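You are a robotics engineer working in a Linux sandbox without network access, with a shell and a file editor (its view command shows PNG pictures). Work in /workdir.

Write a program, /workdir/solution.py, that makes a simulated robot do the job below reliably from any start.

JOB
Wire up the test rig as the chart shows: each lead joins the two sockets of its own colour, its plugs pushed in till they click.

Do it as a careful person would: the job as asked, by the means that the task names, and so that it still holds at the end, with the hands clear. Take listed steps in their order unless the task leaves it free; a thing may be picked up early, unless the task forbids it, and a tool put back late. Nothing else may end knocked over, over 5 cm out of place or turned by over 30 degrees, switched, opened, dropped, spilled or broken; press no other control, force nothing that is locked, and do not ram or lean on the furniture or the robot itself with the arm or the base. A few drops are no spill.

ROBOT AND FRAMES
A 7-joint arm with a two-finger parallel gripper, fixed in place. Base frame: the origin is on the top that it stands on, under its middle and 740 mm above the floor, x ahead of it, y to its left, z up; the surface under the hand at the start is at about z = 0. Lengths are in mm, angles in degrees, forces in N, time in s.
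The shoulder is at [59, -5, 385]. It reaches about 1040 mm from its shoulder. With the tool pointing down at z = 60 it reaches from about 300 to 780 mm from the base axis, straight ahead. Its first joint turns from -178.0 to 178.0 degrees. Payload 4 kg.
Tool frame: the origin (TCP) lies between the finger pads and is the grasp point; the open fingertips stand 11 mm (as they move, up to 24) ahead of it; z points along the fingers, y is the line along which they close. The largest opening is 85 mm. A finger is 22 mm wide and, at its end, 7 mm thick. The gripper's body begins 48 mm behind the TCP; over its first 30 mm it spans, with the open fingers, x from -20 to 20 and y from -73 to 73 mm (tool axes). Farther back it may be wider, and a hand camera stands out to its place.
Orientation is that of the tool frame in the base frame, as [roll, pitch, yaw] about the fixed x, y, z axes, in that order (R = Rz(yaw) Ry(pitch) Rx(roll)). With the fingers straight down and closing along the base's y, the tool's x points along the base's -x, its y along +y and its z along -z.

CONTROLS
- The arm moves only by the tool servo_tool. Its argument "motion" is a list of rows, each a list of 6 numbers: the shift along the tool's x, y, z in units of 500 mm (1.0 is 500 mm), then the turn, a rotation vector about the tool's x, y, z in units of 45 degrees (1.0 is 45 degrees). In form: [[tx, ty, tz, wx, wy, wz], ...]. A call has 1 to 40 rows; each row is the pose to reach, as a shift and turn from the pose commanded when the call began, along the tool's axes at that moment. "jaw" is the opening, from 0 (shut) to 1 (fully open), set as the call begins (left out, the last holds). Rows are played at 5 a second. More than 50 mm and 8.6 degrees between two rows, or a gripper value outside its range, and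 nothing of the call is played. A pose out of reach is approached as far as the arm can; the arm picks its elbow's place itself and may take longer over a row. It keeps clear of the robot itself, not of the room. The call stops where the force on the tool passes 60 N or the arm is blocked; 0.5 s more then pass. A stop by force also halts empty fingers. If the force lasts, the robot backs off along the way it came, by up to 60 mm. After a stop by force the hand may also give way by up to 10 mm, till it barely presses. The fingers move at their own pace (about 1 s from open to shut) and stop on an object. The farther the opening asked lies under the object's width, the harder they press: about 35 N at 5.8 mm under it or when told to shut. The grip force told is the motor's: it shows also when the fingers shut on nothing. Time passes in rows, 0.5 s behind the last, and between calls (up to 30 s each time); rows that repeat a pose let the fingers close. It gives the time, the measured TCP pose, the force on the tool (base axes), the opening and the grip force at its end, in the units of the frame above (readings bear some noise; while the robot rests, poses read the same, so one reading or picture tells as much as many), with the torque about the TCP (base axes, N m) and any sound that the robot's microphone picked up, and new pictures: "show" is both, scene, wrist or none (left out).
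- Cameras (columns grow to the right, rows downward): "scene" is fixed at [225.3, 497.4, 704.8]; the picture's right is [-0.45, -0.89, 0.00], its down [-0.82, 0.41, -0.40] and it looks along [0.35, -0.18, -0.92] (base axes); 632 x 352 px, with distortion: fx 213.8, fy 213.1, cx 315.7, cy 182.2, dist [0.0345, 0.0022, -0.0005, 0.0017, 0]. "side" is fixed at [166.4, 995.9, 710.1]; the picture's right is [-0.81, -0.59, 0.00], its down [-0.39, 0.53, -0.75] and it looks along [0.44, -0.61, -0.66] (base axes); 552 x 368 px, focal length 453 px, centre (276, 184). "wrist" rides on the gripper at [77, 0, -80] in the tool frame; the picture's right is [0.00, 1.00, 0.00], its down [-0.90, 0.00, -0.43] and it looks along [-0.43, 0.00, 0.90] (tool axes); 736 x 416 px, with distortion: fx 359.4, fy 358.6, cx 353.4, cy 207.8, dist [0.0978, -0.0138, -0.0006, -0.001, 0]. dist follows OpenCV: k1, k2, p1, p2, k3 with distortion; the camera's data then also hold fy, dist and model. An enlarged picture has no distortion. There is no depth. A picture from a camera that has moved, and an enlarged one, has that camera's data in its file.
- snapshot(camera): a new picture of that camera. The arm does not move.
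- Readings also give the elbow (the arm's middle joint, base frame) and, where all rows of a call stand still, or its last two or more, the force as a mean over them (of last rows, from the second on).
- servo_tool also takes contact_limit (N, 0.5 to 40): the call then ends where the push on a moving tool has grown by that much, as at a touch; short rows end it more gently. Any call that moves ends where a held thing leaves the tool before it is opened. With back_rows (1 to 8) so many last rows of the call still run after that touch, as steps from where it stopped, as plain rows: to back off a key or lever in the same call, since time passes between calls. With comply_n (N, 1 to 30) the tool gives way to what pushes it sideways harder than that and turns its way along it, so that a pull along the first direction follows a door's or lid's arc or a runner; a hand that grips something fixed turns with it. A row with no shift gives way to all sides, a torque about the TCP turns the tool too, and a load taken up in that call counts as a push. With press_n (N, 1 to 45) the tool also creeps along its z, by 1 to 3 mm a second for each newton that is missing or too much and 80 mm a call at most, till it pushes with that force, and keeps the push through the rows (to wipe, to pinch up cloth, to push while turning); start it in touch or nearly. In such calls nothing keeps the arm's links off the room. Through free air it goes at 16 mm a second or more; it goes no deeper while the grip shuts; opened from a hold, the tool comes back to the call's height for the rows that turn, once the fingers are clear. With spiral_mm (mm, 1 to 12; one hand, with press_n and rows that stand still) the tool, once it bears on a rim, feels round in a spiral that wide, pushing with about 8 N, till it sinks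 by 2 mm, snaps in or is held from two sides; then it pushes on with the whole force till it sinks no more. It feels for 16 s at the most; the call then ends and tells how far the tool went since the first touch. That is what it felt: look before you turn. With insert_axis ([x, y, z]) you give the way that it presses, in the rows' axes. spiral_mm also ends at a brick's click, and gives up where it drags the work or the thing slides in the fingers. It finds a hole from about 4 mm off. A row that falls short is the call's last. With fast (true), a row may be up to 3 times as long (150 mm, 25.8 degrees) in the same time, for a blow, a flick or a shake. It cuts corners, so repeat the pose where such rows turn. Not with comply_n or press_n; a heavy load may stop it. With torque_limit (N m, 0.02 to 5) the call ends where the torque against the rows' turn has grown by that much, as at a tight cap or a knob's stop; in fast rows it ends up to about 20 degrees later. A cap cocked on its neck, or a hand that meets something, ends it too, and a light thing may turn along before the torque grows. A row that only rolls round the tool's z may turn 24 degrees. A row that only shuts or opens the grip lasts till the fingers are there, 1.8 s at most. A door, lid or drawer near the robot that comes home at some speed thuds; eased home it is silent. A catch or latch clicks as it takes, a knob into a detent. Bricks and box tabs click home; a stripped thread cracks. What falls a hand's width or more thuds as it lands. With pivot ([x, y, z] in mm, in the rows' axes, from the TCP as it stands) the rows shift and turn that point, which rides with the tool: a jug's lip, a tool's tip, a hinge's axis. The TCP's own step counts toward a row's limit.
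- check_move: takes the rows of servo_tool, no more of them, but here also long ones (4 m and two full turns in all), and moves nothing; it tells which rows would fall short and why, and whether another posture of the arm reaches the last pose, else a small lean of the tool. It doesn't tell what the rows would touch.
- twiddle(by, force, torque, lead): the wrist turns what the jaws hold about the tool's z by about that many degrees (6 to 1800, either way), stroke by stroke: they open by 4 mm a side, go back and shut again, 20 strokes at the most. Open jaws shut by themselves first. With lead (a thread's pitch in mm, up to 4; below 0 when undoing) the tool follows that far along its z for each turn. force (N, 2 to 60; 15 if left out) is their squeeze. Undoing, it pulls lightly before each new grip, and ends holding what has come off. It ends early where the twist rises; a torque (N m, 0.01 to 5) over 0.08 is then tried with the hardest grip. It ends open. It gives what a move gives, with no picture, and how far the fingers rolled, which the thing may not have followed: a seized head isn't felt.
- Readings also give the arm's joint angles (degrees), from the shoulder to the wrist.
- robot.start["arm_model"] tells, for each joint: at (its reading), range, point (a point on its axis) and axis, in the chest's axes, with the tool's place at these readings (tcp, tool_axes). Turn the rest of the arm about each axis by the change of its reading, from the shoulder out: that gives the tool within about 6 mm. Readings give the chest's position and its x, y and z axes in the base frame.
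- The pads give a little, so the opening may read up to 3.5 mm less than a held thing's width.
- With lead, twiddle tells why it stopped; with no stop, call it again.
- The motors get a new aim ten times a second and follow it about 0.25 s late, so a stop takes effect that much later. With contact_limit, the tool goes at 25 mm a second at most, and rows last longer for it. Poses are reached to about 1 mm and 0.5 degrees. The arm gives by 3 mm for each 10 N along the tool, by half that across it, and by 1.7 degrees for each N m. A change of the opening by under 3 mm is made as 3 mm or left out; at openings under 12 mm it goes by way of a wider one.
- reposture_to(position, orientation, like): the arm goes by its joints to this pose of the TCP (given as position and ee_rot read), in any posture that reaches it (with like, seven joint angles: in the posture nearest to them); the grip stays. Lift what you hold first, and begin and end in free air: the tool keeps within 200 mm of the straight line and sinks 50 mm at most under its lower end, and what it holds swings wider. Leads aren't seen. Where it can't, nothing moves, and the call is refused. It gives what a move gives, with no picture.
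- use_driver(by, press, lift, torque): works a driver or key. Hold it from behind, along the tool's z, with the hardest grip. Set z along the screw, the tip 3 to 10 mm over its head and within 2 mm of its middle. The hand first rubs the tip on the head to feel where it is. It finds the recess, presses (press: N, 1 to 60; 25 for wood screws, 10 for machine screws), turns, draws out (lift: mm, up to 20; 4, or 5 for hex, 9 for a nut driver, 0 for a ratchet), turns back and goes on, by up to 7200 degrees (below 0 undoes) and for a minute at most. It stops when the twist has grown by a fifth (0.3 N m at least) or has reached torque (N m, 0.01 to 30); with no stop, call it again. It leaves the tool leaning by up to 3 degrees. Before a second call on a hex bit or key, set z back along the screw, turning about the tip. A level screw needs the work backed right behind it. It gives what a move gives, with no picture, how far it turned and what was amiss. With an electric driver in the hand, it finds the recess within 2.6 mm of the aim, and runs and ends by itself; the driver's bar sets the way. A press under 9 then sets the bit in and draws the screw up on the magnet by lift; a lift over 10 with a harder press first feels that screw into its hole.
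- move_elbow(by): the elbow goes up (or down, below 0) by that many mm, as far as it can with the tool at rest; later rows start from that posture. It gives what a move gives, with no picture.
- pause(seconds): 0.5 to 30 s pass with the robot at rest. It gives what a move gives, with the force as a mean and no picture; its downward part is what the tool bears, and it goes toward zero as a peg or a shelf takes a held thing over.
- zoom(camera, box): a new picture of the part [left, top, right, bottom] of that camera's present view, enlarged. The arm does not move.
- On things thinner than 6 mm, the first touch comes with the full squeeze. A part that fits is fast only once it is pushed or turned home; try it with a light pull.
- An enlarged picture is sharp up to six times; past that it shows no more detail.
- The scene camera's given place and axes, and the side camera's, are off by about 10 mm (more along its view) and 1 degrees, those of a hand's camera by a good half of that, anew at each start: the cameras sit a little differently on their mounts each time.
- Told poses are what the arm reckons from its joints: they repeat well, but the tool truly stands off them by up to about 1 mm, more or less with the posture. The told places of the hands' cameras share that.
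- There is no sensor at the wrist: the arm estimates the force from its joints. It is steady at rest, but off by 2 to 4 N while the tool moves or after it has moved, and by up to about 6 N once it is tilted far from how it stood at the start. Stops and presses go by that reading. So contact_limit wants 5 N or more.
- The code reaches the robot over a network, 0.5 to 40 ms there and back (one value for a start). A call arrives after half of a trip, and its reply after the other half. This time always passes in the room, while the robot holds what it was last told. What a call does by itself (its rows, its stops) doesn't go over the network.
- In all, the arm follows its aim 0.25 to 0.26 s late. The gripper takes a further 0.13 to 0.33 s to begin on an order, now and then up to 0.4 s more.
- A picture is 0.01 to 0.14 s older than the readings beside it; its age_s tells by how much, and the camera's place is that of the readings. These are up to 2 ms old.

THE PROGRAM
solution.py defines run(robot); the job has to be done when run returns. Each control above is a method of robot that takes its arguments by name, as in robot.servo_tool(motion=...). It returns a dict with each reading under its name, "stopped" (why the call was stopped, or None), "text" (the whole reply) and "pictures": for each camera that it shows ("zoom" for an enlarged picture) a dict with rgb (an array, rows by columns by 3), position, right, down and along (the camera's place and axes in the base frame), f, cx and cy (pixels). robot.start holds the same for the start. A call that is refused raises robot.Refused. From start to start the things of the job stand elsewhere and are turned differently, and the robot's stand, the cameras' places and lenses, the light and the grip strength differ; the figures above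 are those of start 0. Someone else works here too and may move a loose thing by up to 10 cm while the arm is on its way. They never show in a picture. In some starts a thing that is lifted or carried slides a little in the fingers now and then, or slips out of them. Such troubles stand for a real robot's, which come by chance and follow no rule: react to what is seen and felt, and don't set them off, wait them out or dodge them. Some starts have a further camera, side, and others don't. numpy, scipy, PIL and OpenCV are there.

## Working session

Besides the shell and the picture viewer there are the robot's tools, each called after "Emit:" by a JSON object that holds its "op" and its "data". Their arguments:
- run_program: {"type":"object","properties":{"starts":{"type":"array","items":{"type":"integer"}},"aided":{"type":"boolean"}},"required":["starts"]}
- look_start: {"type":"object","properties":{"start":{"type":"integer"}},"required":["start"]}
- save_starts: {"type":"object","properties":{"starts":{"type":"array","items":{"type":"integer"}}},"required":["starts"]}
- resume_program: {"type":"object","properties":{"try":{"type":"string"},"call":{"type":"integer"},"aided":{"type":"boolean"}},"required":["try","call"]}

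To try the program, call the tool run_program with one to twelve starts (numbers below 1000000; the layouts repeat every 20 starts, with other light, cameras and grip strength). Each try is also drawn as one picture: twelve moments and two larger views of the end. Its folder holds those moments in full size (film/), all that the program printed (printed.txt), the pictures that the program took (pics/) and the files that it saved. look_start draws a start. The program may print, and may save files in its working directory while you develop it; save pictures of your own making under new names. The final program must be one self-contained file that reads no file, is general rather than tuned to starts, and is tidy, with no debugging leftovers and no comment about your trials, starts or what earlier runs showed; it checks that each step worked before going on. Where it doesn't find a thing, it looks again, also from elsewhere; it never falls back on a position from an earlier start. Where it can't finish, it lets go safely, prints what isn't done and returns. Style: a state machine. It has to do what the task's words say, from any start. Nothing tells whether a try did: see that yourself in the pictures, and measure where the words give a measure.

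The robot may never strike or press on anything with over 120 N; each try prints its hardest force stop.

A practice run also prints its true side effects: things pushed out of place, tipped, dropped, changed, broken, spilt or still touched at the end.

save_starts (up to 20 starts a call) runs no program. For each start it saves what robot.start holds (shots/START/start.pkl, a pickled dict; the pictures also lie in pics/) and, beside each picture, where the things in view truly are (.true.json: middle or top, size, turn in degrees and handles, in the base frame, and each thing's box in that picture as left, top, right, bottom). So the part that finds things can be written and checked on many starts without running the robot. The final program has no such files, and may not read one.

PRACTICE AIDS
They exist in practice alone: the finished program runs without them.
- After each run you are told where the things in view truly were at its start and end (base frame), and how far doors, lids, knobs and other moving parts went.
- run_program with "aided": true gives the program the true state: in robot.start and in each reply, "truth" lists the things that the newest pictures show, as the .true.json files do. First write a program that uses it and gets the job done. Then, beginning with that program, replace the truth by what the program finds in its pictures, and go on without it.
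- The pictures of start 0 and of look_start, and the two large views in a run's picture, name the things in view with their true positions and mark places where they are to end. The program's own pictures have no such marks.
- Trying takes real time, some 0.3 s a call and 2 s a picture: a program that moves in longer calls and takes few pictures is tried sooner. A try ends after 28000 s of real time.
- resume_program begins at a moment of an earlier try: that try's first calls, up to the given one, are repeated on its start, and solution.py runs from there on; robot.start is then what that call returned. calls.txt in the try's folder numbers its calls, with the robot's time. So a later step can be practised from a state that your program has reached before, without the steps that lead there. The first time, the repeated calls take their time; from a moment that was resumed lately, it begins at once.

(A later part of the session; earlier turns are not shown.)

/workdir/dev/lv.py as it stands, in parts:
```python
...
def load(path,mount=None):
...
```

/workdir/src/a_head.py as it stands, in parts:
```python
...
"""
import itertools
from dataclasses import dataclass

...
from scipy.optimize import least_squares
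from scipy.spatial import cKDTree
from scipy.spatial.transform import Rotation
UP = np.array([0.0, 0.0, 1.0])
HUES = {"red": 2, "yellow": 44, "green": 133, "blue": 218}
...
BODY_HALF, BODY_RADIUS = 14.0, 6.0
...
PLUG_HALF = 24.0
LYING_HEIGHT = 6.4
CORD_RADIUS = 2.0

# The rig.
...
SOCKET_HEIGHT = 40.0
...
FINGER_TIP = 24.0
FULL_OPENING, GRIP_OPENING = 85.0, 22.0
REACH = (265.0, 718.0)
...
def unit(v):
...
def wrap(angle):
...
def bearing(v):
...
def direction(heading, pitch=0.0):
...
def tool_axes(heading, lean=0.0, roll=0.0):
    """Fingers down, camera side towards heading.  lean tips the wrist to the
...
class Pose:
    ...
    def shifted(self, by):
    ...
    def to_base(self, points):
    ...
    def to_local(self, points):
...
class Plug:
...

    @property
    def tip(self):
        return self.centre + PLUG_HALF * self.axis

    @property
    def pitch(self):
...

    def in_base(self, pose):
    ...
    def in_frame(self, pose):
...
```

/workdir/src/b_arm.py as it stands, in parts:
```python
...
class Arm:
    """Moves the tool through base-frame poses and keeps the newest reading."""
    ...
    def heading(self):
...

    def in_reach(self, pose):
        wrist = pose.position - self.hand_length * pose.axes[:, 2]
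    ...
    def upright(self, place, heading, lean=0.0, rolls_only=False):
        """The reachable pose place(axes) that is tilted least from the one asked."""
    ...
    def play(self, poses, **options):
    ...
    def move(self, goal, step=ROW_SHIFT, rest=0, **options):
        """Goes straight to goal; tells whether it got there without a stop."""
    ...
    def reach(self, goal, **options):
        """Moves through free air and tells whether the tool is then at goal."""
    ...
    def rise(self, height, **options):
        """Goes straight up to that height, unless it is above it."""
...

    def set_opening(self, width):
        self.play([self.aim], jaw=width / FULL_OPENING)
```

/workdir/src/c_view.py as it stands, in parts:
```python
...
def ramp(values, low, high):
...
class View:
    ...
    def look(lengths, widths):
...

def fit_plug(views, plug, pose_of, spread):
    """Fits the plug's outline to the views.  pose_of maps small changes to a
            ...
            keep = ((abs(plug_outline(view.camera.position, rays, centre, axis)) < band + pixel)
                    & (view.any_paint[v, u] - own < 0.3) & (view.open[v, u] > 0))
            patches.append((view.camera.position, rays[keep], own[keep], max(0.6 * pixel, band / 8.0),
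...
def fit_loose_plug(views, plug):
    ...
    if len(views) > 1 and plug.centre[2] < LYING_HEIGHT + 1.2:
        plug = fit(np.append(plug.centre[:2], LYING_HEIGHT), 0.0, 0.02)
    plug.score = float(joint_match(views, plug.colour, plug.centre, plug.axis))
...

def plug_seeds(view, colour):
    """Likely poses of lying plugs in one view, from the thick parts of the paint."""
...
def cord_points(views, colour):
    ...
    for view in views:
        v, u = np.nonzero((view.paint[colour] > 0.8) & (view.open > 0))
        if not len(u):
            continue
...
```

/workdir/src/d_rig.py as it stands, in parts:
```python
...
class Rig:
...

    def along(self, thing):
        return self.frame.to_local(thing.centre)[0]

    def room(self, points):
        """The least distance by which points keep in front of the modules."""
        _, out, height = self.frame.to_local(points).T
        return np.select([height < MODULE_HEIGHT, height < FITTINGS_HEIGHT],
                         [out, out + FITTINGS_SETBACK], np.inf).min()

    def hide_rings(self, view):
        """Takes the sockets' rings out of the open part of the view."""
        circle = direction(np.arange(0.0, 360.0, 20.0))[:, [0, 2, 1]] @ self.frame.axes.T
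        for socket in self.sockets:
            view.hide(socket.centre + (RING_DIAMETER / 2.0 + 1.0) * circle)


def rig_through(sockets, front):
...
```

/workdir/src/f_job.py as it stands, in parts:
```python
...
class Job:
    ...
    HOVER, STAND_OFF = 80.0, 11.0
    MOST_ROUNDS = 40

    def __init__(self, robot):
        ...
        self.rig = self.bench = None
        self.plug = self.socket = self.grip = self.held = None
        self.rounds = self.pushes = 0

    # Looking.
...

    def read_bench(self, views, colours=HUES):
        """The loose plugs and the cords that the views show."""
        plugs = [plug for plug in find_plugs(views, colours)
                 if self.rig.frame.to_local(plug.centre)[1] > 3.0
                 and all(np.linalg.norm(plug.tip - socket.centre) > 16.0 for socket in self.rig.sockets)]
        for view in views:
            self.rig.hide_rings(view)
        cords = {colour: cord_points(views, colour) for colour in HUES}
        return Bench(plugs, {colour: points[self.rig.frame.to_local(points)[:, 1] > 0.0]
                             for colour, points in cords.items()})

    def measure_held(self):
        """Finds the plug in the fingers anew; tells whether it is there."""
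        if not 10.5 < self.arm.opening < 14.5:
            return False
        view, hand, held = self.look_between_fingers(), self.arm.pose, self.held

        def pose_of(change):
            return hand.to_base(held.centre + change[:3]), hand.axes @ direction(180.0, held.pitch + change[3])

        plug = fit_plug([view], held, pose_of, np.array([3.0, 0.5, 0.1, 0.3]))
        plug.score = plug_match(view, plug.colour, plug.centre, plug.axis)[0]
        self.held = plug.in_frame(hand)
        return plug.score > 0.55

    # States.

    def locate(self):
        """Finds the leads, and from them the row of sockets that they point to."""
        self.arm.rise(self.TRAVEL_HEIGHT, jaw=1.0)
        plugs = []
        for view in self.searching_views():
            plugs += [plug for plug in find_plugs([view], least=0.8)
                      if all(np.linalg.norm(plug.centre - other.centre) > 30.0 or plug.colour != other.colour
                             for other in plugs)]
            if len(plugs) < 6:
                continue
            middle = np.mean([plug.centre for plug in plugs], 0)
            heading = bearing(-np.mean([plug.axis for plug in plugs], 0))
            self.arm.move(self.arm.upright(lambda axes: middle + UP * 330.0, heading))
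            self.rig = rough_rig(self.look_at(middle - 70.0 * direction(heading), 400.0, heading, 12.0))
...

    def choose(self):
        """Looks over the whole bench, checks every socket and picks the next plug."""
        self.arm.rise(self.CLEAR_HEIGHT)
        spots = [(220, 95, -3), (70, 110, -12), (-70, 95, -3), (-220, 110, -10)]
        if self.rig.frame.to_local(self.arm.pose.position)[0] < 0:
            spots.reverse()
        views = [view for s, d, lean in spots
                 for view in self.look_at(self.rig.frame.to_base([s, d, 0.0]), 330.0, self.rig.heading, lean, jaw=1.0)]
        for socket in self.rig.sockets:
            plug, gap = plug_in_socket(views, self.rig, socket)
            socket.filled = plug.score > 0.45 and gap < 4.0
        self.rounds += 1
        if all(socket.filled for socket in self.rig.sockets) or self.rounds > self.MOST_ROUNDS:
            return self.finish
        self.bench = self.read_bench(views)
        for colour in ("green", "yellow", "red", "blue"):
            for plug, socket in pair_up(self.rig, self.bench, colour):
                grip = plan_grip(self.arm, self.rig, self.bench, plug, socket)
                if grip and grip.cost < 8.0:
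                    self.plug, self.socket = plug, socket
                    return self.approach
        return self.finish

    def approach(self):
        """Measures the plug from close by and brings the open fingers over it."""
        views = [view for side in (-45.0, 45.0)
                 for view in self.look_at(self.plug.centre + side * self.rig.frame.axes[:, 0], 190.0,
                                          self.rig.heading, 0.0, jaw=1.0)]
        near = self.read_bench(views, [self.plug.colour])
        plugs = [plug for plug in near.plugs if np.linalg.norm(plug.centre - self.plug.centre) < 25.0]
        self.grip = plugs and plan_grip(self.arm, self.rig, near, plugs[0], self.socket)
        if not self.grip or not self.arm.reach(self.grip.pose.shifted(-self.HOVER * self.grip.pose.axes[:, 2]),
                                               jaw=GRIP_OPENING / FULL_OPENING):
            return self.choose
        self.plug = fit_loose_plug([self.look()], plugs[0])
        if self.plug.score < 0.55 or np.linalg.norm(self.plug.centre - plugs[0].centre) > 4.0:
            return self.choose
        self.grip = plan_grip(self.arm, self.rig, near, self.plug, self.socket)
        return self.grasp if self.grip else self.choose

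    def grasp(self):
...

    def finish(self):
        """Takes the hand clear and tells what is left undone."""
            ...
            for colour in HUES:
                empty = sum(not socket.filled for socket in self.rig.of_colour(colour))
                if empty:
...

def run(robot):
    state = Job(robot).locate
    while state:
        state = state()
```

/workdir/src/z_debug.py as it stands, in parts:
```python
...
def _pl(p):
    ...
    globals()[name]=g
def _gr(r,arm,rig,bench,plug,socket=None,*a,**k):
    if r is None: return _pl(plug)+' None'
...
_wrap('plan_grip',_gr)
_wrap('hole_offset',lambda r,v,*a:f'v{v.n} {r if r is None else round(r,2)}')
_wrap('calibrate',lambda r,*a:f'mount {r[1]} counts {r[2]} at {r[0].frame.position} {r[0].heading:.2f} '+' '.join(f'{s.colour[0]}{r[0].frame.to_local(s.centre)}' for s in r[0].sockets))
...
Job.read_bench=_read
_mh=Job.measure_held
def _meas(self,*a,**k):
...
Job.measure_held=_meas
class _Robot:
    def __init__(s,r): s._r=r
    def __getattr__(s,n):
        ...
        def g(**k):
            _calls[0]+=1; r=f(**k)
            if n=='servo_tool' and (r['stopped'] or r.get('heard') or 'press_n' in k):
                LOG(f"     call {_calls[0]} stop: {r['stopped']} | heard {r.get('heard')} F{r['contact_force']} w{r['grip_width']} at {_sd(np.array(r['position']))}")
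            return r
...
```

View /workdir/dev/a.png

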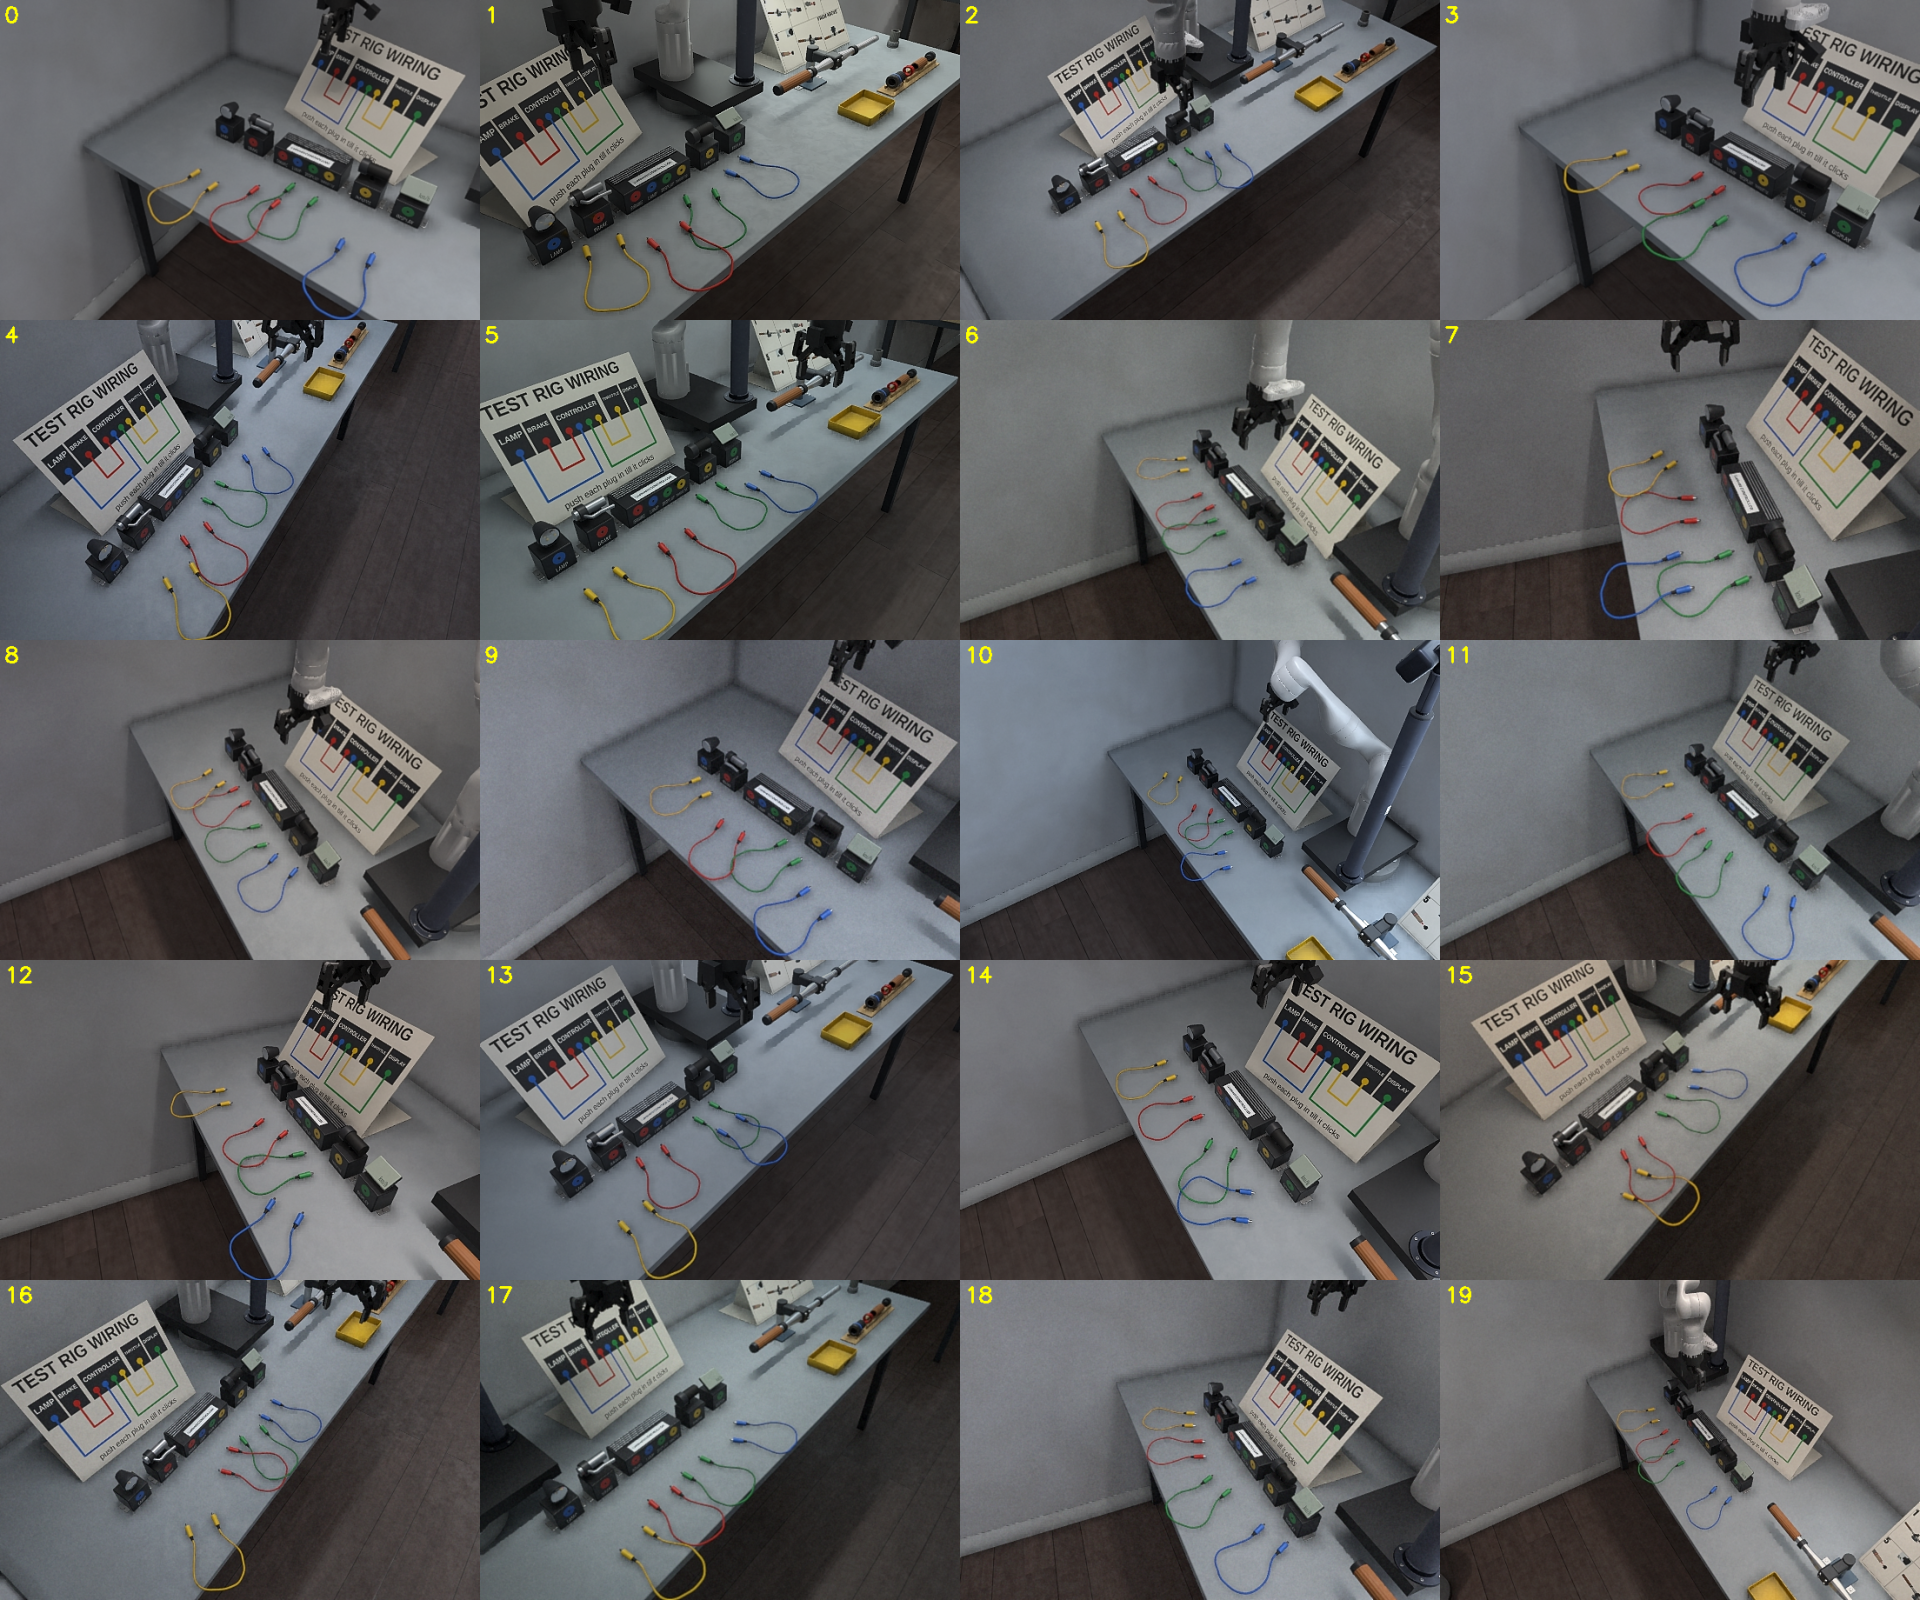

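```bash
cd /workdir && python3 - <<'EOF'
def sub(path,a,b,n=1):
    s=open(path).read(); assert a in s,(path,a); open(path,'w').write(s.replace(a,b,n))
sub('src/a_head.py','''LYING_HEIGHT = 6.4
CORD_RADIUS = 2.0
''','''LYING_HEIGHT, LYING_PITCH = 6.4, 1.4
CORD_RADIUS, CORD_LENGTH = 2.0, 345.0
''')
sub('src/a_head.py','from scipy.spatial import cKDTree','from scipy.spatial import ConvexHull, cKDTree')
sub('src/a_head.py','import itertools\n','import functools\nimport itertools\n')
sub('src/c_view.py','LYING_HEIGHT), 0.0, 0.02)','LYING_HEIGHT), LYING_PITCH, 0.02)')
sub('src/c_view.py','def fit_plug(views, plug, pose_of, spread):','def fit_plug(views, plug, pose_of, spread, may_be_hidden=True):')
sub('src/c_view.py','''                    & (view.any_paint[v, u] - own < 0.3) & (view.open[v, u] > 0))''',
'''                    & ((view.any_paint[v, u] - own) * may_be_hidden < 0.3) & (view.open[v, u] > 0))''')
sub('src/c_view.py','''def plug_seeds(view, colour):''','''def fit_held_plug(view, hand, held):
    """Refines the pose of a plug in the fingers.  One view cannot tell how deep in them it lies."""
    def fit(start, give):
        def pose_of(change):
            return hand.to_base(start.centre + change[:3]), hand.axes @ direction(180.0, start.pitch + change[3])
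        return fit_plug([view], start, pose_of, np.array([3.0, 0.5, 0.05, give]), False).in_frame(hand)

    plug = fit(fit(held, 10.0), 10.0)
    if abs(plug.pitch - held.pitch) < 4.5:
        plug = fit(held, 0.3)
    seen = plug.in_base(hand)
    plug.score = float(plug_match(view, plug.colour, seen.centre, seen.axis)[0])
    return plug


def plug_seeds(view, colour):''')
sub('src/c_view.py','''        v, u = np.nonzero((view.paint[colour] > 0.8) & (view.open > 0))
''','''        broad = cv2.morphologyEx((view.paint[colour] > 0.3).astype(np.uint8), cv2.MORPH_OPEN, np.ones((41, 41)))
        v, u = np.nonzero((view.paint[colour] > 0.8) & (view.open > 0) & (cv2.dilate(broad, np.ones((21, 21))) == 0))
''')
sub('src/d_rig.py','''    def along(self, thing):
        return self.frame.to_local(thing.centre)[0]
''','''    def along(self, thing):
        return self.frame.to_local(thing.centre)[0]

    def flat(self, points):
        """Points as spots on the bench: (along the row, out from the faces)."""
        return self.frame.to_local(points)[..., :2]

    def above(self, spot, height):
        return self.frame.to_base([*spot, height])

    def filled(self, colour):
        return [socket for socket in self.of_colour(colour) if socket.filled]

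    def empty(self, colour):
        return [socket for socket in self.of_colour(colour) if not socket.filled]
''')
EOF
cat > src/e_plan.py <<'EOF'


# ------------------------------------------------------------------- grips

@dataclass
class Bench:
    """What lies before the rig: the loose plugs, and each lead's points in space."""
    plugs: list
    cords: dict

    def of_colour(self, colour):
        return [plug for plug in self.plugs if plug.colour == colour]


@dataclass
class Task:
    """Take the plug to its socket or, with spot, lay it down there.  With by_cord,
    plug stands for the piece of its cord that is to be gripped."""
    plug: Plug
    socket: Socket = None
    spot: np.ndarray = None
    by_cord: bool = False


@dataclass
class Grip:
    pose: Pose
    cost: float


def hand_size(back, opening):
    """Half sizes of the hand along the tool's x and y, at distances back from the fingertips."""
    return (np.interp(back, (10, 14, 36, 38, 100, 120), (11, 13.5, 13.5, 20, 20, 40)),
            np.interp(back, (0, 10, 14, 50, 72), (7.5, 8, 15, 33, 60)) + opening / 2.0)


def hand_outline():
    """Points on the edges of the hand and its camera, in the tool frame; the fingertips first."""
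    back = np.arange(0.0, 200.0, 6.0)
    edge = np.column_stack([*hand_size(back, GRIP_OPENING), FINGER_TIP - back])
    corners = edge[:, None] * np.array([(1, 1, 1), (1, -1, 1), (-1, 1, 1), (-1, -1, 1)])
    return np.vstack([corners.reshape(-1, 3), list(itertools.product((55, 102), (-24, 24), (-56, -104)))])


def grip_styles():
    """(cost, lean, roll, back, side, bite), cheapest first.  The fingers take the plug back of
    its middle and side of its axis, and their tips pass that axis by bite."""
    styles = itertools.product(range(-28, 25, 4), np.arange(-10.0, 10.1, 2.5), (5.0, 2.0, 8.0, 11.0),
                               (0.0, -2.5, 2.5), (4.6, 2.2))
    return sorted((abs(lean) / 14.0 + abs(roll) / 8.0 + (back - 5.0) ** 2 / 24.0 + abs(side) / 10.0 + (4.6 - bite) / 2.0,
                   lean, roll, back, side, bite) for lean, roll, back, side, bite in styles)


HAND = hand_outline()
GRIP_STYLES = grip_styles()


def intrusion(pose, points):
    """How deep each point of a cord lies in the way of the fingers."""
    x, y, z = pose.to_local(points).T
    width, breadth = hand_size(FINGER_TIP - z, GRIP_OPENING)
    depth = np.minimum.reduce([FINGER_TIP - z, width - abs(x), breadth - abs(y)]) + CORD_RADIUS
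    return np.clip(depth, 0.0, 4.0)


def obstacles(rig, bench, plug):
    """Points of leads around the plug, with how much it matters to touch each."""
    points, weights = [], []
    for colour, cord in bench.cords.items():
        offset = cord - plug.centre
        keep = np.linalg.norm(offset[:, :2], axis=1) < 70.0
        if colour == plug.colour:
            along = np.clip(offset @ plug.axis, -36.0, PLUG_HALF)
            keep &= np.linalg.norm((offset - np.outer(along, plug.axis))[:, :2], axis=1) > 10.0
        points.append(cord[keep])
        weights.append(np.where(cord[keep, 2] > 12.0, 0.04 if rig.filled(colour) else 0.02, 0.01))
    for socket in rig.sockets:
        if socket.filled:
            points.append(socket.centre + [rig.frame.axes @ (side, out, 4.0)
                                           for side in (-7.0, 7.0) for out in np.arange(2.0, 50.0, 4.0)])
            weights.append(np.ones(len(points[-1])))
    return np.concatenate(points), np.concatenate(weights)


def carrying_pose(arm, held, place, heading, level=True):
    """The tool's pose that brings the held plug to place, its cord towards heading."""
    return arm.upright(lambda axes: place - axes @ held.centre, heading, held.pitch, rolls_only=level)


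def can_insert(arm, rig, held, socket):
    pose = carrying_pose(arm, held, socket.centre + (BODY_HALF - 0.5) * rig.normal, rig.heading)
    return pose is not None and rig.room(pose.to_base(HAND)) > 1.5


def plan_grip(arm, rig, bench, task):
    """The best grip for the task, or None.  One that has to be changed on the way costs more."""
    plug, floor = task.plug, -0.8 if task.by_cord else 1.0
    points, weights = obstacles(rig, bench, plug)
    best, fits = None, {}
    for cost, lean, roll, back, side, bite in GRIP_STYLES:
        if best and cost >= best.cost:
            break
        axes = tool_axes(bearing(-plug.axis), lean + plug.pitch - LYING_PITCH, roll)
        pose = Pose(plug.centre - back * plug.axis - axes @ (0.0, side, FINGER_TIP - bite), axes)
        lack = max(floor - pose.to_base(HAND[:4])[:, 2].min(), 0.0) / -axes[2, 2]
        pose = pose.shifted(-lack * axes[:, 2])
        if (bite - lack + 8.0 * abs(np.tan(np.radians(lean))) < 2.0 or not arm.in_reach(pose)
                or rig.room(pose.to_base(HAND)) < 2.0):
            continue
        if task.spot is None and (lean, back) not in fits:
            fits[lean, back] = can_insert(arm, rig, plug.in_frame(pose), task.socket)
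        cost += lack / 3.0 + intrusion(pose, points) @ weights + (0.0 if fits.get((lean, back), True) else 1.5)
        if best is None or cost < best.cost:
            best = Grip(pose, cost)
    return best


# ------------------------------------------------------------ order of work

SPOTS = np.array(list(itertools.product(np.arange(-360.0, 301.0, 15.0), np.arange(60.0, 181.0, 15.0))))


def pair_up(rig, bench, colour):
    """Tasks for the lead's loose plugs, such that its cord needn't cross itself.
    The plug that has to go farthest outwards comes first and draws the other after it."""
    plugs, sockets = bench.of_colour(colour), rig.empty(colour)
    if len(plugs) < 2 or len(sockets) < 2:
        return [Task(plug, min(sockets, key=lambda s: abs(rig.along(s) - rig.along(plug)))) for plug in plugs[:1]]
    low, high = sorted(plugs[:2], key=rig.along)
    bulge = np.cross(unit(high.centre - low.centre), bench.cords[colour].mean(0) - low.centre)[2]
    if bulge + 0.5 * (rig.along(high) - rig.along(low)) < 0:
        low, high = high, low
    tasks = [Task(low, sockets[0]), Task(high, sockets[1])]
    return tasks if rig.along(low) - rig.along(sockets[0]) > rig.along(sockets[1]) - rig.along(high) else tasks[::-1]


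def clear_of_lead(rig, bench, colour, spots):
    """By how much plugs at the spots keep out of the loop that the lead makes once
    it is plugged in and, while it is loose, out of the loop that it makes now."""
    low, high = (rig.along(socket) for socket in rig.of_colour(colour))
    half = (high - low) / 2.0 + 10.0
    radius = min(half, 85.0)
    depth = BODY_HALF + PLUG_HALF + (CORD_LENGTH - high + low) / 2.0 + 0.43 * radius
    beyond = abs(spots - ((low + high) / 2.0, 0.0)) - (half - radius, depth - radius)
    clear = np.linalg.norm(np.maximum(beyond, 0.0), axis=1) - radius - 18.0
    cord = rig.flat(bench.cords[colour])
    cord = cord[cord[:, 1] > 15.0]
    if len(cord) > 100 and not rig.filled(colour):
        sides = ConvexHull(cord).equations
        clear = np.minimum(clear, (spots @ sides[:, :2].T + sides[:, 2]).max(1))
    return clear


def spot_costs(arm, rig, bench, colour):
    """How badly each of SPOTS suits a plug: for other leads near it, and for the arm's reach."""
    others = cKDTree(rig.flat(np.concatenate([cord for c, cord in bench.cords.items() if c != colour] + [[UP]])))
    room = np.minimum.reduce([others.query(SPOTS + (0.0, out))[0] for out in (-18.0, 0.0, 18.0)])
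    distance = np.linalg.norm(SPOTS - rig.flat(arm.shoulder), axis=1)
    return 2.0 * ramp(room, 28.0, 10.0) + 3.0 * ramp(distance, REACH[1] - 10.0, REACH[1] + 70.0)


def parking(arm, rig, bench, colour, earlier):
    """The cost of getting a lead's plugs out of the way of the earlier leads, and the first task for it."""
    plugs = sorted(bench.of_colour(colour)[:2], key=rig.along)
    if len(plugs) < 2 or not earlier or rig.filled(colour):
        return 0.0, None
    now = rig.flat([plug.centre for plug in plugs])
    in_way = np.min([clear_of_lead(rig, bench, other, now) for other in earlier], 0) < 0.0
    if not in_way.any():
        return 0.0, None
    wired = [other for other in HUES if not rig.empty(other)]
    free = np.min([clear_of_lead(rig, bench, other, SPOTS) for other in [*earlier, *wired]], 0) > 10.0
    suit = spot_costs(arm, rig, bench, colour)[free] + ramp(SPOTS[free, 1], 140.0, 260.0)
    places = [np.vstack([spot, SPOTS[free]]) for spot in now]
    costs = [np.append(np.inf if must else 0.0, 1.0 + suit + np.linalg.norm(SPOTS[free] - spot, axis=1) / 200.0)
             for spot, must in zip(now, in_way)]
    apart = places[1][None] - places[0][:, None]
    total = costs[0][:, None] + costs[1][None] + abs(apart[..., 1]) / 200.0
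    total[(apart[..., 0] < 50.0) | (np.linalg.norm(apart, axis=2) > 200.0)] = np.inf
    picks = np.unravel_index(total.argmin(), total.shape)
    if total[picks] > 8.0:
        return 8.0, None
    first = max((k for k in (0, 1) if picks[k]), key=lambda k: abs(places[k][picks[k], 0] - now[1 - k, 0]))
    return total[picks], Task(plugs[first], spot=places[first][picks[first]])


def next_tasks(arm, rig, bench, may_park):
    """(cost, task) for each way to go on.  A lead that is plugged in must not come to lie on loose
    plugs, so the leads are ordered for that, and what would still be covered is parked first."""
    park = functools.lru_cache(None)(functools.partial(parking, arm, rig, bench))
    left = [colour for colour in HUES if rig.empty(colour)]
    way = {colour: sum(abs(rig.along(task.plug) - rig.along(task.socket)) for task in pair_up(rig, bench, colour))
           for colour in left}

    def cost_of(order):
        return sum(park(colour, frozenset(order[:k]))[0] - k * way[colour] / 2000.0
                   + (4.0 if k and rig.filled(colour) else 0.0) for k, colour in enumerate(order))

    for first in left:
        order = min((order for order in itertools.permutations(left) if order[0] == first), key=cost_of)
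        cost, tasks = cost_of(order), pair_up(rig, bench, first)
        blockers = [park(colour, frozenset(order[:k]))[1] for k, colour in enumerate(order)
                    if k and may_park(colour) and park(colour, frozenset([first]))[1]]
        blockers = [task for task in blockers if task]
        yield from ((cost, task) for task in blockers)
        yield from ((cost + 5.0 * bool(blockers) + 2.0 * k, task) for k, task in enumerate(tasks))


def free_spot(arm, rig, bench, colour, near):
    """A spot near the given one where a plug can lie clear of the other leads."""
    costs = spot_costs(arm, rig, bench, colour) + np.linalg.norm(SPOTS - near, axis=1) / 45.0
    for socket in rig.filled(colour):
        costs += 10.0 * (np.linalg.norm(SPOTS - rig.flat(socket.centre), axis=1) > 0.72 * CORD_LENGTH)
    return SPOTS[costs.argmin()]


def cord_pieces(rig, bench, colour, near):
    """Straight pieces of a cord that lie on the bench, those nearest to the point near first."""
    cord = bench.cords[colour]
    cord = cord[rig.flat(cord)[:, 1] < 235.0]
    pieces = []
    for point in cord[np.argsort(np.linalg.norm(cord - near, axis=1))][::8]:
        around = cord[np.linalg.norm((cord - point)[:, :2], axis=1) < 14.0]
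        if len(around) < 15 or any(np.linalg.norm(point - piece.centre) < 15.0 for piece in pieces):
            continue
        middle = np.median(around, 0)
        _, spread, axes = np.linalg.svd(around[:, :2] - middle[:2], full_matrices=False)
        if spread[1] < 0.25 * spread[0] and middle[2] < 6.5:
            axis = np.append(axes[0], 0.0)
            pieces.append(Plug(colour, np.append(middle[:2], CORD_RADIUS), axis * np.sign(axis @ (near - middle))))
    return pieces
EOF
python3 - <<'EOF'
s=open('/workdir/src/f_job.py').read()
a=s.index('    def read_bench('); b=s.index('    # States.'); c=s.index('    def choose(self)'); d=s.index('    def finish(self)')
head=s[:a].replace('''        self.plug = self.socket = self.grip = self.held = None
        self.rounds = self.pushes = 0
''','''        self.task = self.grip = self.held = None
        self.done, self.misses = [], 0
''').replace('''    MOST_ROUNDS = 40
''','''    LANE = 180.0
    POOR_GRIP, MOST_TASKS = 6.0, 40
''')
mid='''    def read_bench(self, views, colours=HUES):
        """The loose plugs and the cords that the views show."""
        rig = self.rig
        plugs = [plug for plug in find_plugs(views, colours) if rig.flat(plug.centre)[1] > 3.0
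                 and all(np.linalg.norm(plug.tip - socket.centre) > 22.0 for socket in rig.sockets)]
        for view in views:
            rig.hide_rings(view)
        cords = {colour: cord_points(views, colour) for colour in HUES}
        return Bench(plugs, {colour: points[rig.flat(points)[:, 1] > 0.0] for colour, points in cords.items()})

    # Deciding.

    def effort(self, task):
        """How hard the task's grip is; it grows with each earlier try at the same place."""
        grip = plan_grip(self.arm, self.rig, self.bench, task)
        tries = sum(np.linalg.norm(old.plug.centre - task.plug.centre) < 15.0 for old in self.done)
        return grip.cost + 2.0 * tries if grip else np.inf

    def may_park(self, colour):
        return sum(old.plug.colour == colour and old.spot is not None for old in self.done) < 4

    def haul(self, colour):
        """The task of drawing a plug that can't be gripped, or isn't seen, into the open by its cord."""
        rig, cord = self.rig, self.bench.cords[colour]
        tasks = pair_up(rig, self.bench, colour)
        if len(tasks) == len(rig.empty(colour)):
            socket, end = tasks[0].socket, tasks[0].plug.centre
        elif len(cord):
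            known = ([socket.centre for socket in rig.filled(colour)] + [task.plug.centre for task in tasks])[:1]
            socket = rig.empty(colour)[0]
            end = cord[np.linalg.norm(cord - (known or cord.mean(0)), axis=1).argmax()]
        else:
            return None
        spot = free_spot(self.arm, rig, self.bench, colour, (rig.along(socket), self.LANE))
        tasks = [Task(piece, socket, spot, True) for piece in cord_pieces(rig, self.bench, colour, end)
                 if np.linalg.norm(piece.centre - end) > 40.0][:12]
        efforts = [self.effort(task) + 0.2 * k for k, task in enumerate(tasks)]
        return tasks[np.argmin(efforts)] if tasks and min(efforts) < 2.0 * self.POOR_GRIP else None

    def best_task(self):
        options = [(cost, self.effort(task), task)
                   for cost, task in next_tasks(self.arm, self.rig, self.bench, self.may_park)]
        options.sort(key=lambda option: option[0] + min(0.5 * option[1], self.POOR_GRIP))
        for _, effort, task in options:
            if effort < self.POOR_GRIP:
                return task
            if task.spot is None and (task := self.haul(task.plug.colour)):
                return task
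        hauls = (self.haul(colour) for colour in HUES if self.rig.empty(colour))
        forced = (task for _, effort, task in options if effort < 4.0 * self.POOR_GRIP)
        return next(filter(None, itertools.chain(hauls, forced)), None)

    # Moving with a plug.

    def bring(self, spot, height, swing=0.0, level=True):
        """Takes the held plug over the spot; tells whether nothing held it back."""
        pose = carrying_pose(self.arm, self.held, self.rig.above(spot, height), self.rig.heading + swing, level)
        return pose is not None and self.arm.move(pose, step=15.0, contact_limit=12.0)

    def depth(self):
        """How far the held plug's pin is in the socket."""
        return (self.task.socket.centre - self.arm.pose.to_base(self.held.tip)) @ self.rig.normal

    def holding(self):
        low, high = (1.5, 7.0) if self.task.by_cord else (10.5, 14.5)
        return low < self.arm.opening < high

'''
states='''    def choose(self):
        """Looks over the whole bench, checks every socket and picks the next task."""
        self.arm.rise(self.CLEAR_HEIGHT)
        spots = [(220, 95, -3), (70, 110, -12), (-70, 95, -3), (-220, 110, -10)]
        if self.rig.flat(self.arm.pose.position)[0] < 0:
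            spots.reverse()
        views = [view for *spot, lean in spots
                 for view in self.look_at(self.rig.above(spot, 0.0), 330.0, self.rig.heading, lean, jaw=1.0)]
        half_in = []
        for socket in self.rig.sockets:
            plug, gap = plug_in_socket(views, self.rig, socket)
            socket.filled = plug.score > 0.45 and gap < 3.5
            if plug.score > 0.45 and not socket.filled:
                half_in.append(Task(plug, socket))
        if all(socket.filled for socket in self.rig.sockets) or len(self.done) >= self.MOST_TASKS:
            return self.finish
        self.bench = self.read_bench(views)
        self.task = half_in[0] if half_in else self.best_task()
        if self.task is None:
            return self.finish
        self.done.append(Task(**vars(self.task)))
        return self.approach

    def approach(self):
        """Measures the plug from close by and brings the open fingers over it."""
        arm, rig, task = self.arm, self.rig, self.task
        across = unit(np.cross(UP, task.plug.axis))
        views = [view for side in (-45.0, 45.0)
                 for view in self.look_at(task.plug.centre + side * across, 190.0, rig.heading, 0.0, jaw=1.0)]
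        in_socket = task.socket and np.linalg.norm(task.plug.tip - task.socket.centre) < 12.0
        found = [plug_in_socket(views, rig, task.socket)[0]] if in_socket else []
        near = self.read_bench(views, [task.plug.colour])
        if task.by_cord:
            found = cord_pieces(rig, near, task.plug.colour, task.plug.centre + task.plug.axis)
            for piece in found:
                piece.axis *= np.sign(piece.axis @ task.plug.axis)
        found = [plug for plug in found or near.plugs if np.linalg.norm(plug.centre - task.plug.centre) < 25.0]
        if not found:
            return self.choose
        task.plug = found[0]
        self.grip = plan_grip(arm, rig, near, task)
        if not self.grip or not arm.reach(self.grip.pose.shifted(-self.HOVER * self.grip.pose.axes[:, 2]),
                                          jaw=GRIP_OPENING / FULL_OPENING):
            return self.choose
        if not task.by_cord and not in_socket:
            task.plug = fit_loose_plug([self.look()], task.plug)
            if task.plug.score < 0.55 or np.linalg.norm(task.plug.centre - found[0].centre) > 4.0:
                return self.choose
            self.grip = plan_grip(arm, rig, near, task)
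        return self.grasp if self.grip else self.choose

    def grasp(self):
        """Goes down, shuts the fingers and lifts what they hold."""
        arm, task, pose = self.arm, self.task, self.grip.pose
        arm.move(pose.shifted(-45.0 * pose.axes[:, 2]))
        if not arm.move(pose, step=5.0, rest=1, contact_limit=12.0):
            return self.release
        arm.set_opening(0.0)
        if not self.holding():
            return self.release
        held = task.plug.in_frame(arm.pose)
        self.held = Plug(held.colour, held.centre * (1.0, 0.0, 1.0), direction(180.0, held.pitch))
        self.misses = 0
        if task.socket and np.linalg.norm(task.plug.tip - task.socket.centre) < 12.0:
            spot = self.rig.flat(task.socket.centre) + (0.0, self.rig.flat(task.plug.centre)[1])
            return self.push if self.bring(spot, SOCKET_HEIGHT) else self.release
        lift = UP * max(self.CARRY_HEIGHT - task.plug.centre[2], 10.0)
        if task.by_cord:
            back = self.rig.flat(task.plug.centre - 70.0 * task.plug.axis)
            lift = self.rig.above((back[0], np.clip(back[1], 70.0, 210.0)), self.CARRY_HEIGHT) - task.plug.centre
        return self.carry if arm.move(pose.shifted(lift), step=5.0, contact_limit=12.0) else self.lay_down

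    def carry(self):
        """Takes the plug to its place.  On a long way its cord trails along a lane beyond the other leads."""
        rig, task = self.rig, self.task
        goal = task.spot
        if goal is None:
            middle = np.mean([rig.along(socket) for socket in rig.of_colour(task.socket.colour)])
            goal = (rig.along(task.socket) + 30.0 * np.sign(middle - rig.along(task.socket)), 80.0)
        start = rig.flat(self.arm.pose.position)[0]
        if abs(goal[0] - start) > 170.0 and not rig.filled(task.plug.colour):
            way = np.sign(goal[0] - start)
            for along in (start + 80.0 * way, goal[0] - 40.0 * way):
                if not self.bring((along, self.LANE), self.CARRY_HEIGHT, 60.0 * way, level=False):
                    return self.lay_down
        if not self.bring(goal, self.CARRY_HEIGHT, level=task.spot is None) or task.spot is not None:
            return self.lay_down
        return self.inspect

    def inspect(self):
        """Measures how the plug now sits in the fingers."""
        if not self.holding():
            return self.lay_down
        held = fit_held_plug(self.look_between_fingers(), self.arm.pose, self.held)
        if held.score < 0.55 or abs(held.pitch) > 30.0:
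            return self.lay_down
        self.held = held
        return self.align if can_insert(self.arm, self.rig, held, self.task.socket) else self.lay_down

    def align(self):
        """Sets the pin before the hole, and then gently into it."""
        arm, rig, socket = self.arm, self.rig, self.task.socket
        place = socket.centre + (PLUG_HALF + self.STAND_OFF) * rig.normal
        if not self.bring(rig.flat(place), self.CARRY_HEIGHT - 5.0):
            return self.lay_down
        pose = carrying_pose(arm, self.held, place, rig.heading)
        if pose is None or not arm.move(pose, step=5.0, rest=2):
            return self.lay_down
        offset = hole_offset(self.look_between_fingers(), rig, socket) or 0.0
        error = place + offset * rig.frame.axes[:, 0] - arm.pose.to_base(self.held.centre)
        if not arm.move(pose.shifted(error - (self.STAND_OFF - 5.0) * rig.normal), step=4.0, rest=1):
            return self.lay_down
        if self.misses:
            arm.feel_for_hole(-rig.normal)
        else:
            arm.move(arm.aim.shifted(-26.0 * rig.normal), step=1.5, contact_limit=8.0)
        if arm.clicked:
            return self.release
        if self.depth() > 2.5:
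            return self.push
        sight = self.held.tip - self.eye.position
        self.held.centre = self.held.centre + sight * self.depth() / (arm.pose.axes @ sight @ rig.normal)
        return self.back_off

    def push(self):
        """Pushes the plug home, till it clicks."""
        self.arm.move(self.arm.aim.shifted(-40.0 * self.rig.normal), step=2.0, contact_limit=26.0)
        return self.release if self.arm.clicked or self.depth() > 9.5 else self.back_off

    def back_off(self):
        """Draws the plug back after a miss, for another try or a new grip."""
        self.misses += 1
        if not self.arm.move(self.arm.pose.shifted(22.0 * self.rig.normal), step=4.0, contact_limit=10.0):
            return self.release
        self.arm.move(self.arm.aim.shifted(UP * (self.CARRY_HEIGHT - SOCKET_HEIGHT)), step=10.0, contact_limit=12.0)
        return self.carry if self.misses < 2 else self.lay_down

    def lay_down(self):
        """Lays what the fingers hold on the bench: at the task's spot, or else at a free one near by."""
        arm, rig = self.arm, self.rig
        if arm.opening > 1.5:
            here = rig.flat(arm.pose.to_base(self.held.centre))
            if arm.reading["stopped"] or self.task.spot is None:
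                back = rig.flat(self.task.plug.centre) - here if arm.reading["stopped"] else np.zeros(2)
                near = here + back * 40.0 / max(np.linalg.norm(back), 40.0)
                self.bring(free_spot(arm, rig, self.bench, self.held.colour, near), self.CARRY_HEIGHT, level=False)
            lowest = min(arm.aim.to_base(HAND[:4])[:, 2].min() - 1.5, arm.aim.to_base(self.held.centre)[2] - LYING_HEIGHT)
            arm.move(arm.aim.shifted(-UP * lowest), step=5.0, contact_limit=7.0)
        return self.release

    def release(self):
        """Takes the load off, opens the fingers and leaves along them."""
        arm = self.arm
        if np.linalg.norm(arm.aim.position - arm.pose.position) > 2.0:
            arm.move(arm.pose)
        arm.set_opening(GRIP_OPENING)
        arm.move(arm.aim.shifted(-40.0 * arm.aim.axes[:, 2]), step=20.0)
        return self.choose

'''
open('/workdir/src/f_job.py','w').write(head+mid+s[b:c]+states+s[d:].replace('sum(not socket.filled for socket in self.rig.of_colour(colour))','len(self.rig.empty(colour))'))
def sub(path,a,b,n=1):
    s=open(path).read(); assert a in s,(path,a); open(path,'w').write(s.replace(a,b,n))
sub('/workdir/src/b_arm.py','''    def set_opening(self, width):''','''    def feel_for_hole(self, way):
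        self.play([self.aim] * 3, press_n=14.0, spiral_mm=5.0, insert_axis=[float(v) for v in way @ self.aim.axes])
        self.aim = self.pose

    def set_opening(self, width):''')
sub('/workdir/src/b_arm.py','''    def in_reach(self, pose):''','''    @property
    def clicked(self):
        return any(sound in str(self.reading.get("heard")) for sound in ("snap", "click"))

    def in_reach(self, pose):''')
sub('/workdir/src/e_plan.py','''    park = functools.lru_cache(None)(functools.partial(parking, arm, rig, bench))''','''    park = functools.lru_cache(None)(lambda colour, earlier: parking(arm, rig, bench, colour, earlier))''')
z=open('/workdir/src/z_debug.py').read()
a=z.index('def _gr('); b=z.index("_wrap('hole_offset'")
z=z[:a]+'''def _tk(t):
    j=_J[0]
    return _pl(t.plug)+(' CORD' if t.by_cord else '')+(f' park {t.spot}' if t.spot is not None else f' -> {j.rig.along(t.socket):.0f}')
_quiet=[False]
def _gr(r,arm,rig,bench,task):
    if _quiet[0]: return None
    if r is None: return _tk(task)+' None'
    h=task.plug.in_frame(r.pose)
    return f'{_tk(task)} cost {r.cost:.2f} held {h.centre} lean {h.pitch:.0f} roll {np.degrees(np.arcsin(r.pose.axes[2,1])):.0f}'+_true(task.plug)
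_wrap('plan_grip',_gr)
_T=[None]
def _true(p,hand=None):
    if not _T[0]: return ''
    T=_T[0]['things'] if isinstance(_T[0],dict) else _T[0]
    T=[t for t in T if t['name']==p.colour+' plug']
    if not T: return ''
    t=min(T,key=lambda t:np.linalg.norm(np.array(t['centre'])-p.centre))
    q=Plug(p.colour,np.array(t['centre']),direction(t['yaw']+90,t['tilt']-90))
    if hand is not None:
        q=q.in_frame(hand); return f' TRUE {q.centre} p{q.pitch:.0f}'
    return f' ERR {(p.centre-q.centre)@_J[0].rig.frame.axes} h{wrap(bearing(p.axis)-bearing(q.axis)):.0f} p{p.pitch-q.pitch:.0f}'
_wrap('fit_held_plug',lambda h,v,hand,b:f'v{v.n} {b.centre} p{b.pitch:.1f} -> {h.centre} p{h.pitch:.1f} sc{h.score:.2f}'+_true(h.in_base(hand),hand))
_nt=next_tasks
def next_tasks(*a):
    r=list(_nt(*a)); LOG('     options',' | '.join(f'{c:.1f} {t.plug.colour[0]}{_J[0].rig.along(t.plug):.0f}'+(f'P{t.spot}' if t.spot is not None else '') for c,t in sorted(r,key=lambda x:x[0])[:5])); return r
_bt=Job.best_task
def _best(self):
    _quiet[0]=True; t=_bt(self); _quiet[0]=False; LOG('     TASK',t and _tk(t)); return t
Job.best_task=_best
'''+z[b:]
a=z.index('_mh=Job.measure_held'); b=z.index('class _Robot')
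z=z[:a]+z[b:]
z=z.replace("""            if n=='servo_tool' and""","""            if r.get('pictures') and 'truth' in r: _T[0]=r['truth']
            if n=='servo_tool' and""").replace("""stop: {r['stopped']} |""","""stop: {str(r['stopped']).replace('the force on the tool changed by as much as was asked','LIMIT').split('; the commanded')[0]} |""")
a=z.index('def run(robot)')
z=z[:a]+'''def run(robot):
    j=_J[0]=Job(_Robot(robot)); state=j.locate; trace=[]
    while state:
        name=state.__name__; c=_calls[0]
        if name in('choose','lay_down','back_off','finish','survey'): LOG(f'[{name}] call {c} t={j.arm.reading["time"]} v{_n[0]} cpu {time.process_time():.0f}')
        state=state(); trace.append(name[:2])
        if name=='choose' and j.task and state==j.approach: trace[-1]='\\n'+j.task.plug.colour[0].upper()+('c' if j.task.by_cord else 'p' if j.task.spot is not None else '')
        if _seat: LOG('     seats',' '.join(_seat)); _seat.clear()
        if name in('align','push') and j.task.socket: LOG(f'     after {name}: tip-socket {(j.arm.pose.to_base(j.held.tip)-j.task.socket.centre)@j.rig.frame.axes} rot {j.arm.reading["ee_rot"]}')
    t=' '.join(trace).replace(' ap gr ca in al pu re','+').replace(' ap gr ca la re','_').replace(' \\n',', ')
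    print(t); LOG('TRACE',t)
'''
open('/workdir/src/z_debug.py','w').write(z)
EOF
dev/build.sh
cat > dev/t12.py <<'EOF'
exec(open('dev/lv.py').read())
np.set_printoptions(precision=1,suppress=True)
class R: pass
def arm_for(s):
    r=R(); r.start=pickle.load(open(f'shots/{s%20}/start.pkl','rb')); return Arm(r)
if __name__=='__main__':
  for s in (0,3,10,13,17,19):
    fs=sorted(glob.glob(f'runs/006_start{s}/v*.pkl'))
    sv=[load(f) for f in fs[-12:-3]]; rig,mount,_=calibrate(sv,rough_rig(sv))
    vs=[load(f,mount) for f in fs[-3:]]
    j=Job.__new__(Job); j.rig=rig; j.arm=arm_for(s); j.done=[]; j.bench=j.read_bench(vs)
    t=time.time(); o=sorted(next_tasks(j.arm,rig,j.bench,lambda c:True),key=lambda x:x[0])
    print(s,mount,' '.join(f'{p.colour[0]}{rig.flat(p.centre).round()}' for p in sorted(j.bench.plugs,key=rig.along)))
    print('   ',[(round(c,1),t.plug.colour,round(rig.along(t.plug)),t.spot) for c,t in o[:4]],round(time.time()-t,2))
    t=time.time(); k=j.best_task(); print('   ',k.plug.colour,k.spot,round(time.time()-t,2)); t=time.time(); k=j.haul('green'); print('    haul',rig.flat(k.plug.centre),k.spot,round(time.time()-t,2))
EOF
python3 dev/t12.py
```

```text
0 [ 2.9 -0.3 -5.5 -0.8  0.2 -0.5] b[-239.  145.] b[-171.  147.] g[-62.  70.] r[  6. 130.] g[ 6. 61.] r[ 74. 121.] y[164. 173.] y[232. 162.]
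    [(np.float64(3.1), 'red', 74, array([120., 165.])), (np.float64(3.7), 'red', 74, array([ 75., 165.])), (np.float64(3.7), 'green', -62, array([-210.,   60.])), (np.float64(4.1), 'blue', -239, array([-270.,  135.]))] 0.1
    red [120. 165.] 0.39
    haul [-61.3 121. ] [-285.  180.] 0.31
3 [ 0.5 -4.3 14.7  0.4 -0.6 -0.3] b[-259.   77.] b[-190.   72.] g[-65. 133.] r[ 3. 64.] g[  4. 129.] r[72. 64.] y[199. 151.] y[265. 135.]
    [(np.float64(-1.6), 'red', 72, None), (np.float64(0.4), 'red', 3, None), (np.float64(1.5), 'red', 3, array([-75.,  60.])), (np.float64(2.1), 'red', 3, array([15., 60.]))] 0.09
    red None 0.57
    haul [-63.7 173.8] [-225.  180.] 0.88
10 [ 2.5 -1.7  9.6  0.1  0.1 -0.6] b[-244.  161.] b[-180.  139.] g[-117.   60.] g[-51.  57.] r[ 8. 62.] r[ 61. 106.] y[234.  69.] y[288. 112.]
    [(np.float64(0.7), 'red', 61, None), (np.float64(0.7), 'blue', -244, array([-255.,  150.])), (np.float64(2.7), 'red', 8, None), (np.float64(4.2), 'yellow', 234, array([120., 165.]))] 0.12
    red None 0.37
    haul [-117.9  113.2] [-285.  180.] 0.31
13 [ 1.5 -3.8 -8.  -0.2 -0.2 -0.2] b[-155.  130.] g[-142.   46.] b[-84. 129.] g[-73.  54.] r[54. 60.] r[121.  45.] y[184. 151.] y[252. 149.]
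    [(np.float64(0.4), 'yellow', 184, array([195., 165.])), (np.float64(1.7), 'blue', -155, array([-225.,  150.])), (np.float64(2.4), 'red', 54, array([  0., 135.])), (np.float64(4.5), 'blue', -84, array([-15., 120.]))] 0.12
    yellow [195. 165.] 0.22
    haul [-151.1   90. ] [-255.  180.] 0.88
17 [ 4.7 -0.   5.3 -0.1 -0.1 -0.3] b[-234.   98.] b[-174.  133.] g[-66. 111.] g[  3. 114.] r[ 54. 123.] r[116. 112.] y[172. 155.] y[240. 161.]
    [(np.float64(1.1), 'yellow', 240, array([255., 150.])), (np.float64(1.9), 'red', 116, array([120., 165.])), (np.float64(2.4), 'blue', -234, array([-255.,  135.])), (np.float64(5.3), 'green', 3, array([45., 60.]))] 0.11
    yellow [255. 150.] 0.12
    haul [-77.  155.7] [-225.  165.] 0.1
19 [ 4.   9.7  6.6 -0.3 -0.1 -0.2] b[-300.   58.] b[-235.   80.] g[-68. 124.] g[  4. 129.] r[36. 88.] r[105.  99.] y[179. 105.] y[246.  88.]
    [(np.float64(0.6), 'blue', -235, array([-195.,  165.])), (np.float64(1.2), 'yellow', 246, array([285., 135.])), (np.float64(1.7), 'green', -68, array([-210.,  135.])), (np.float64(4.5), 'red', 36, array([-30., 135.]))] 0.11
    blue [-195.  165.] 0.18
    haul [-75.5 172. ] [-210.  165.] 0.72
```

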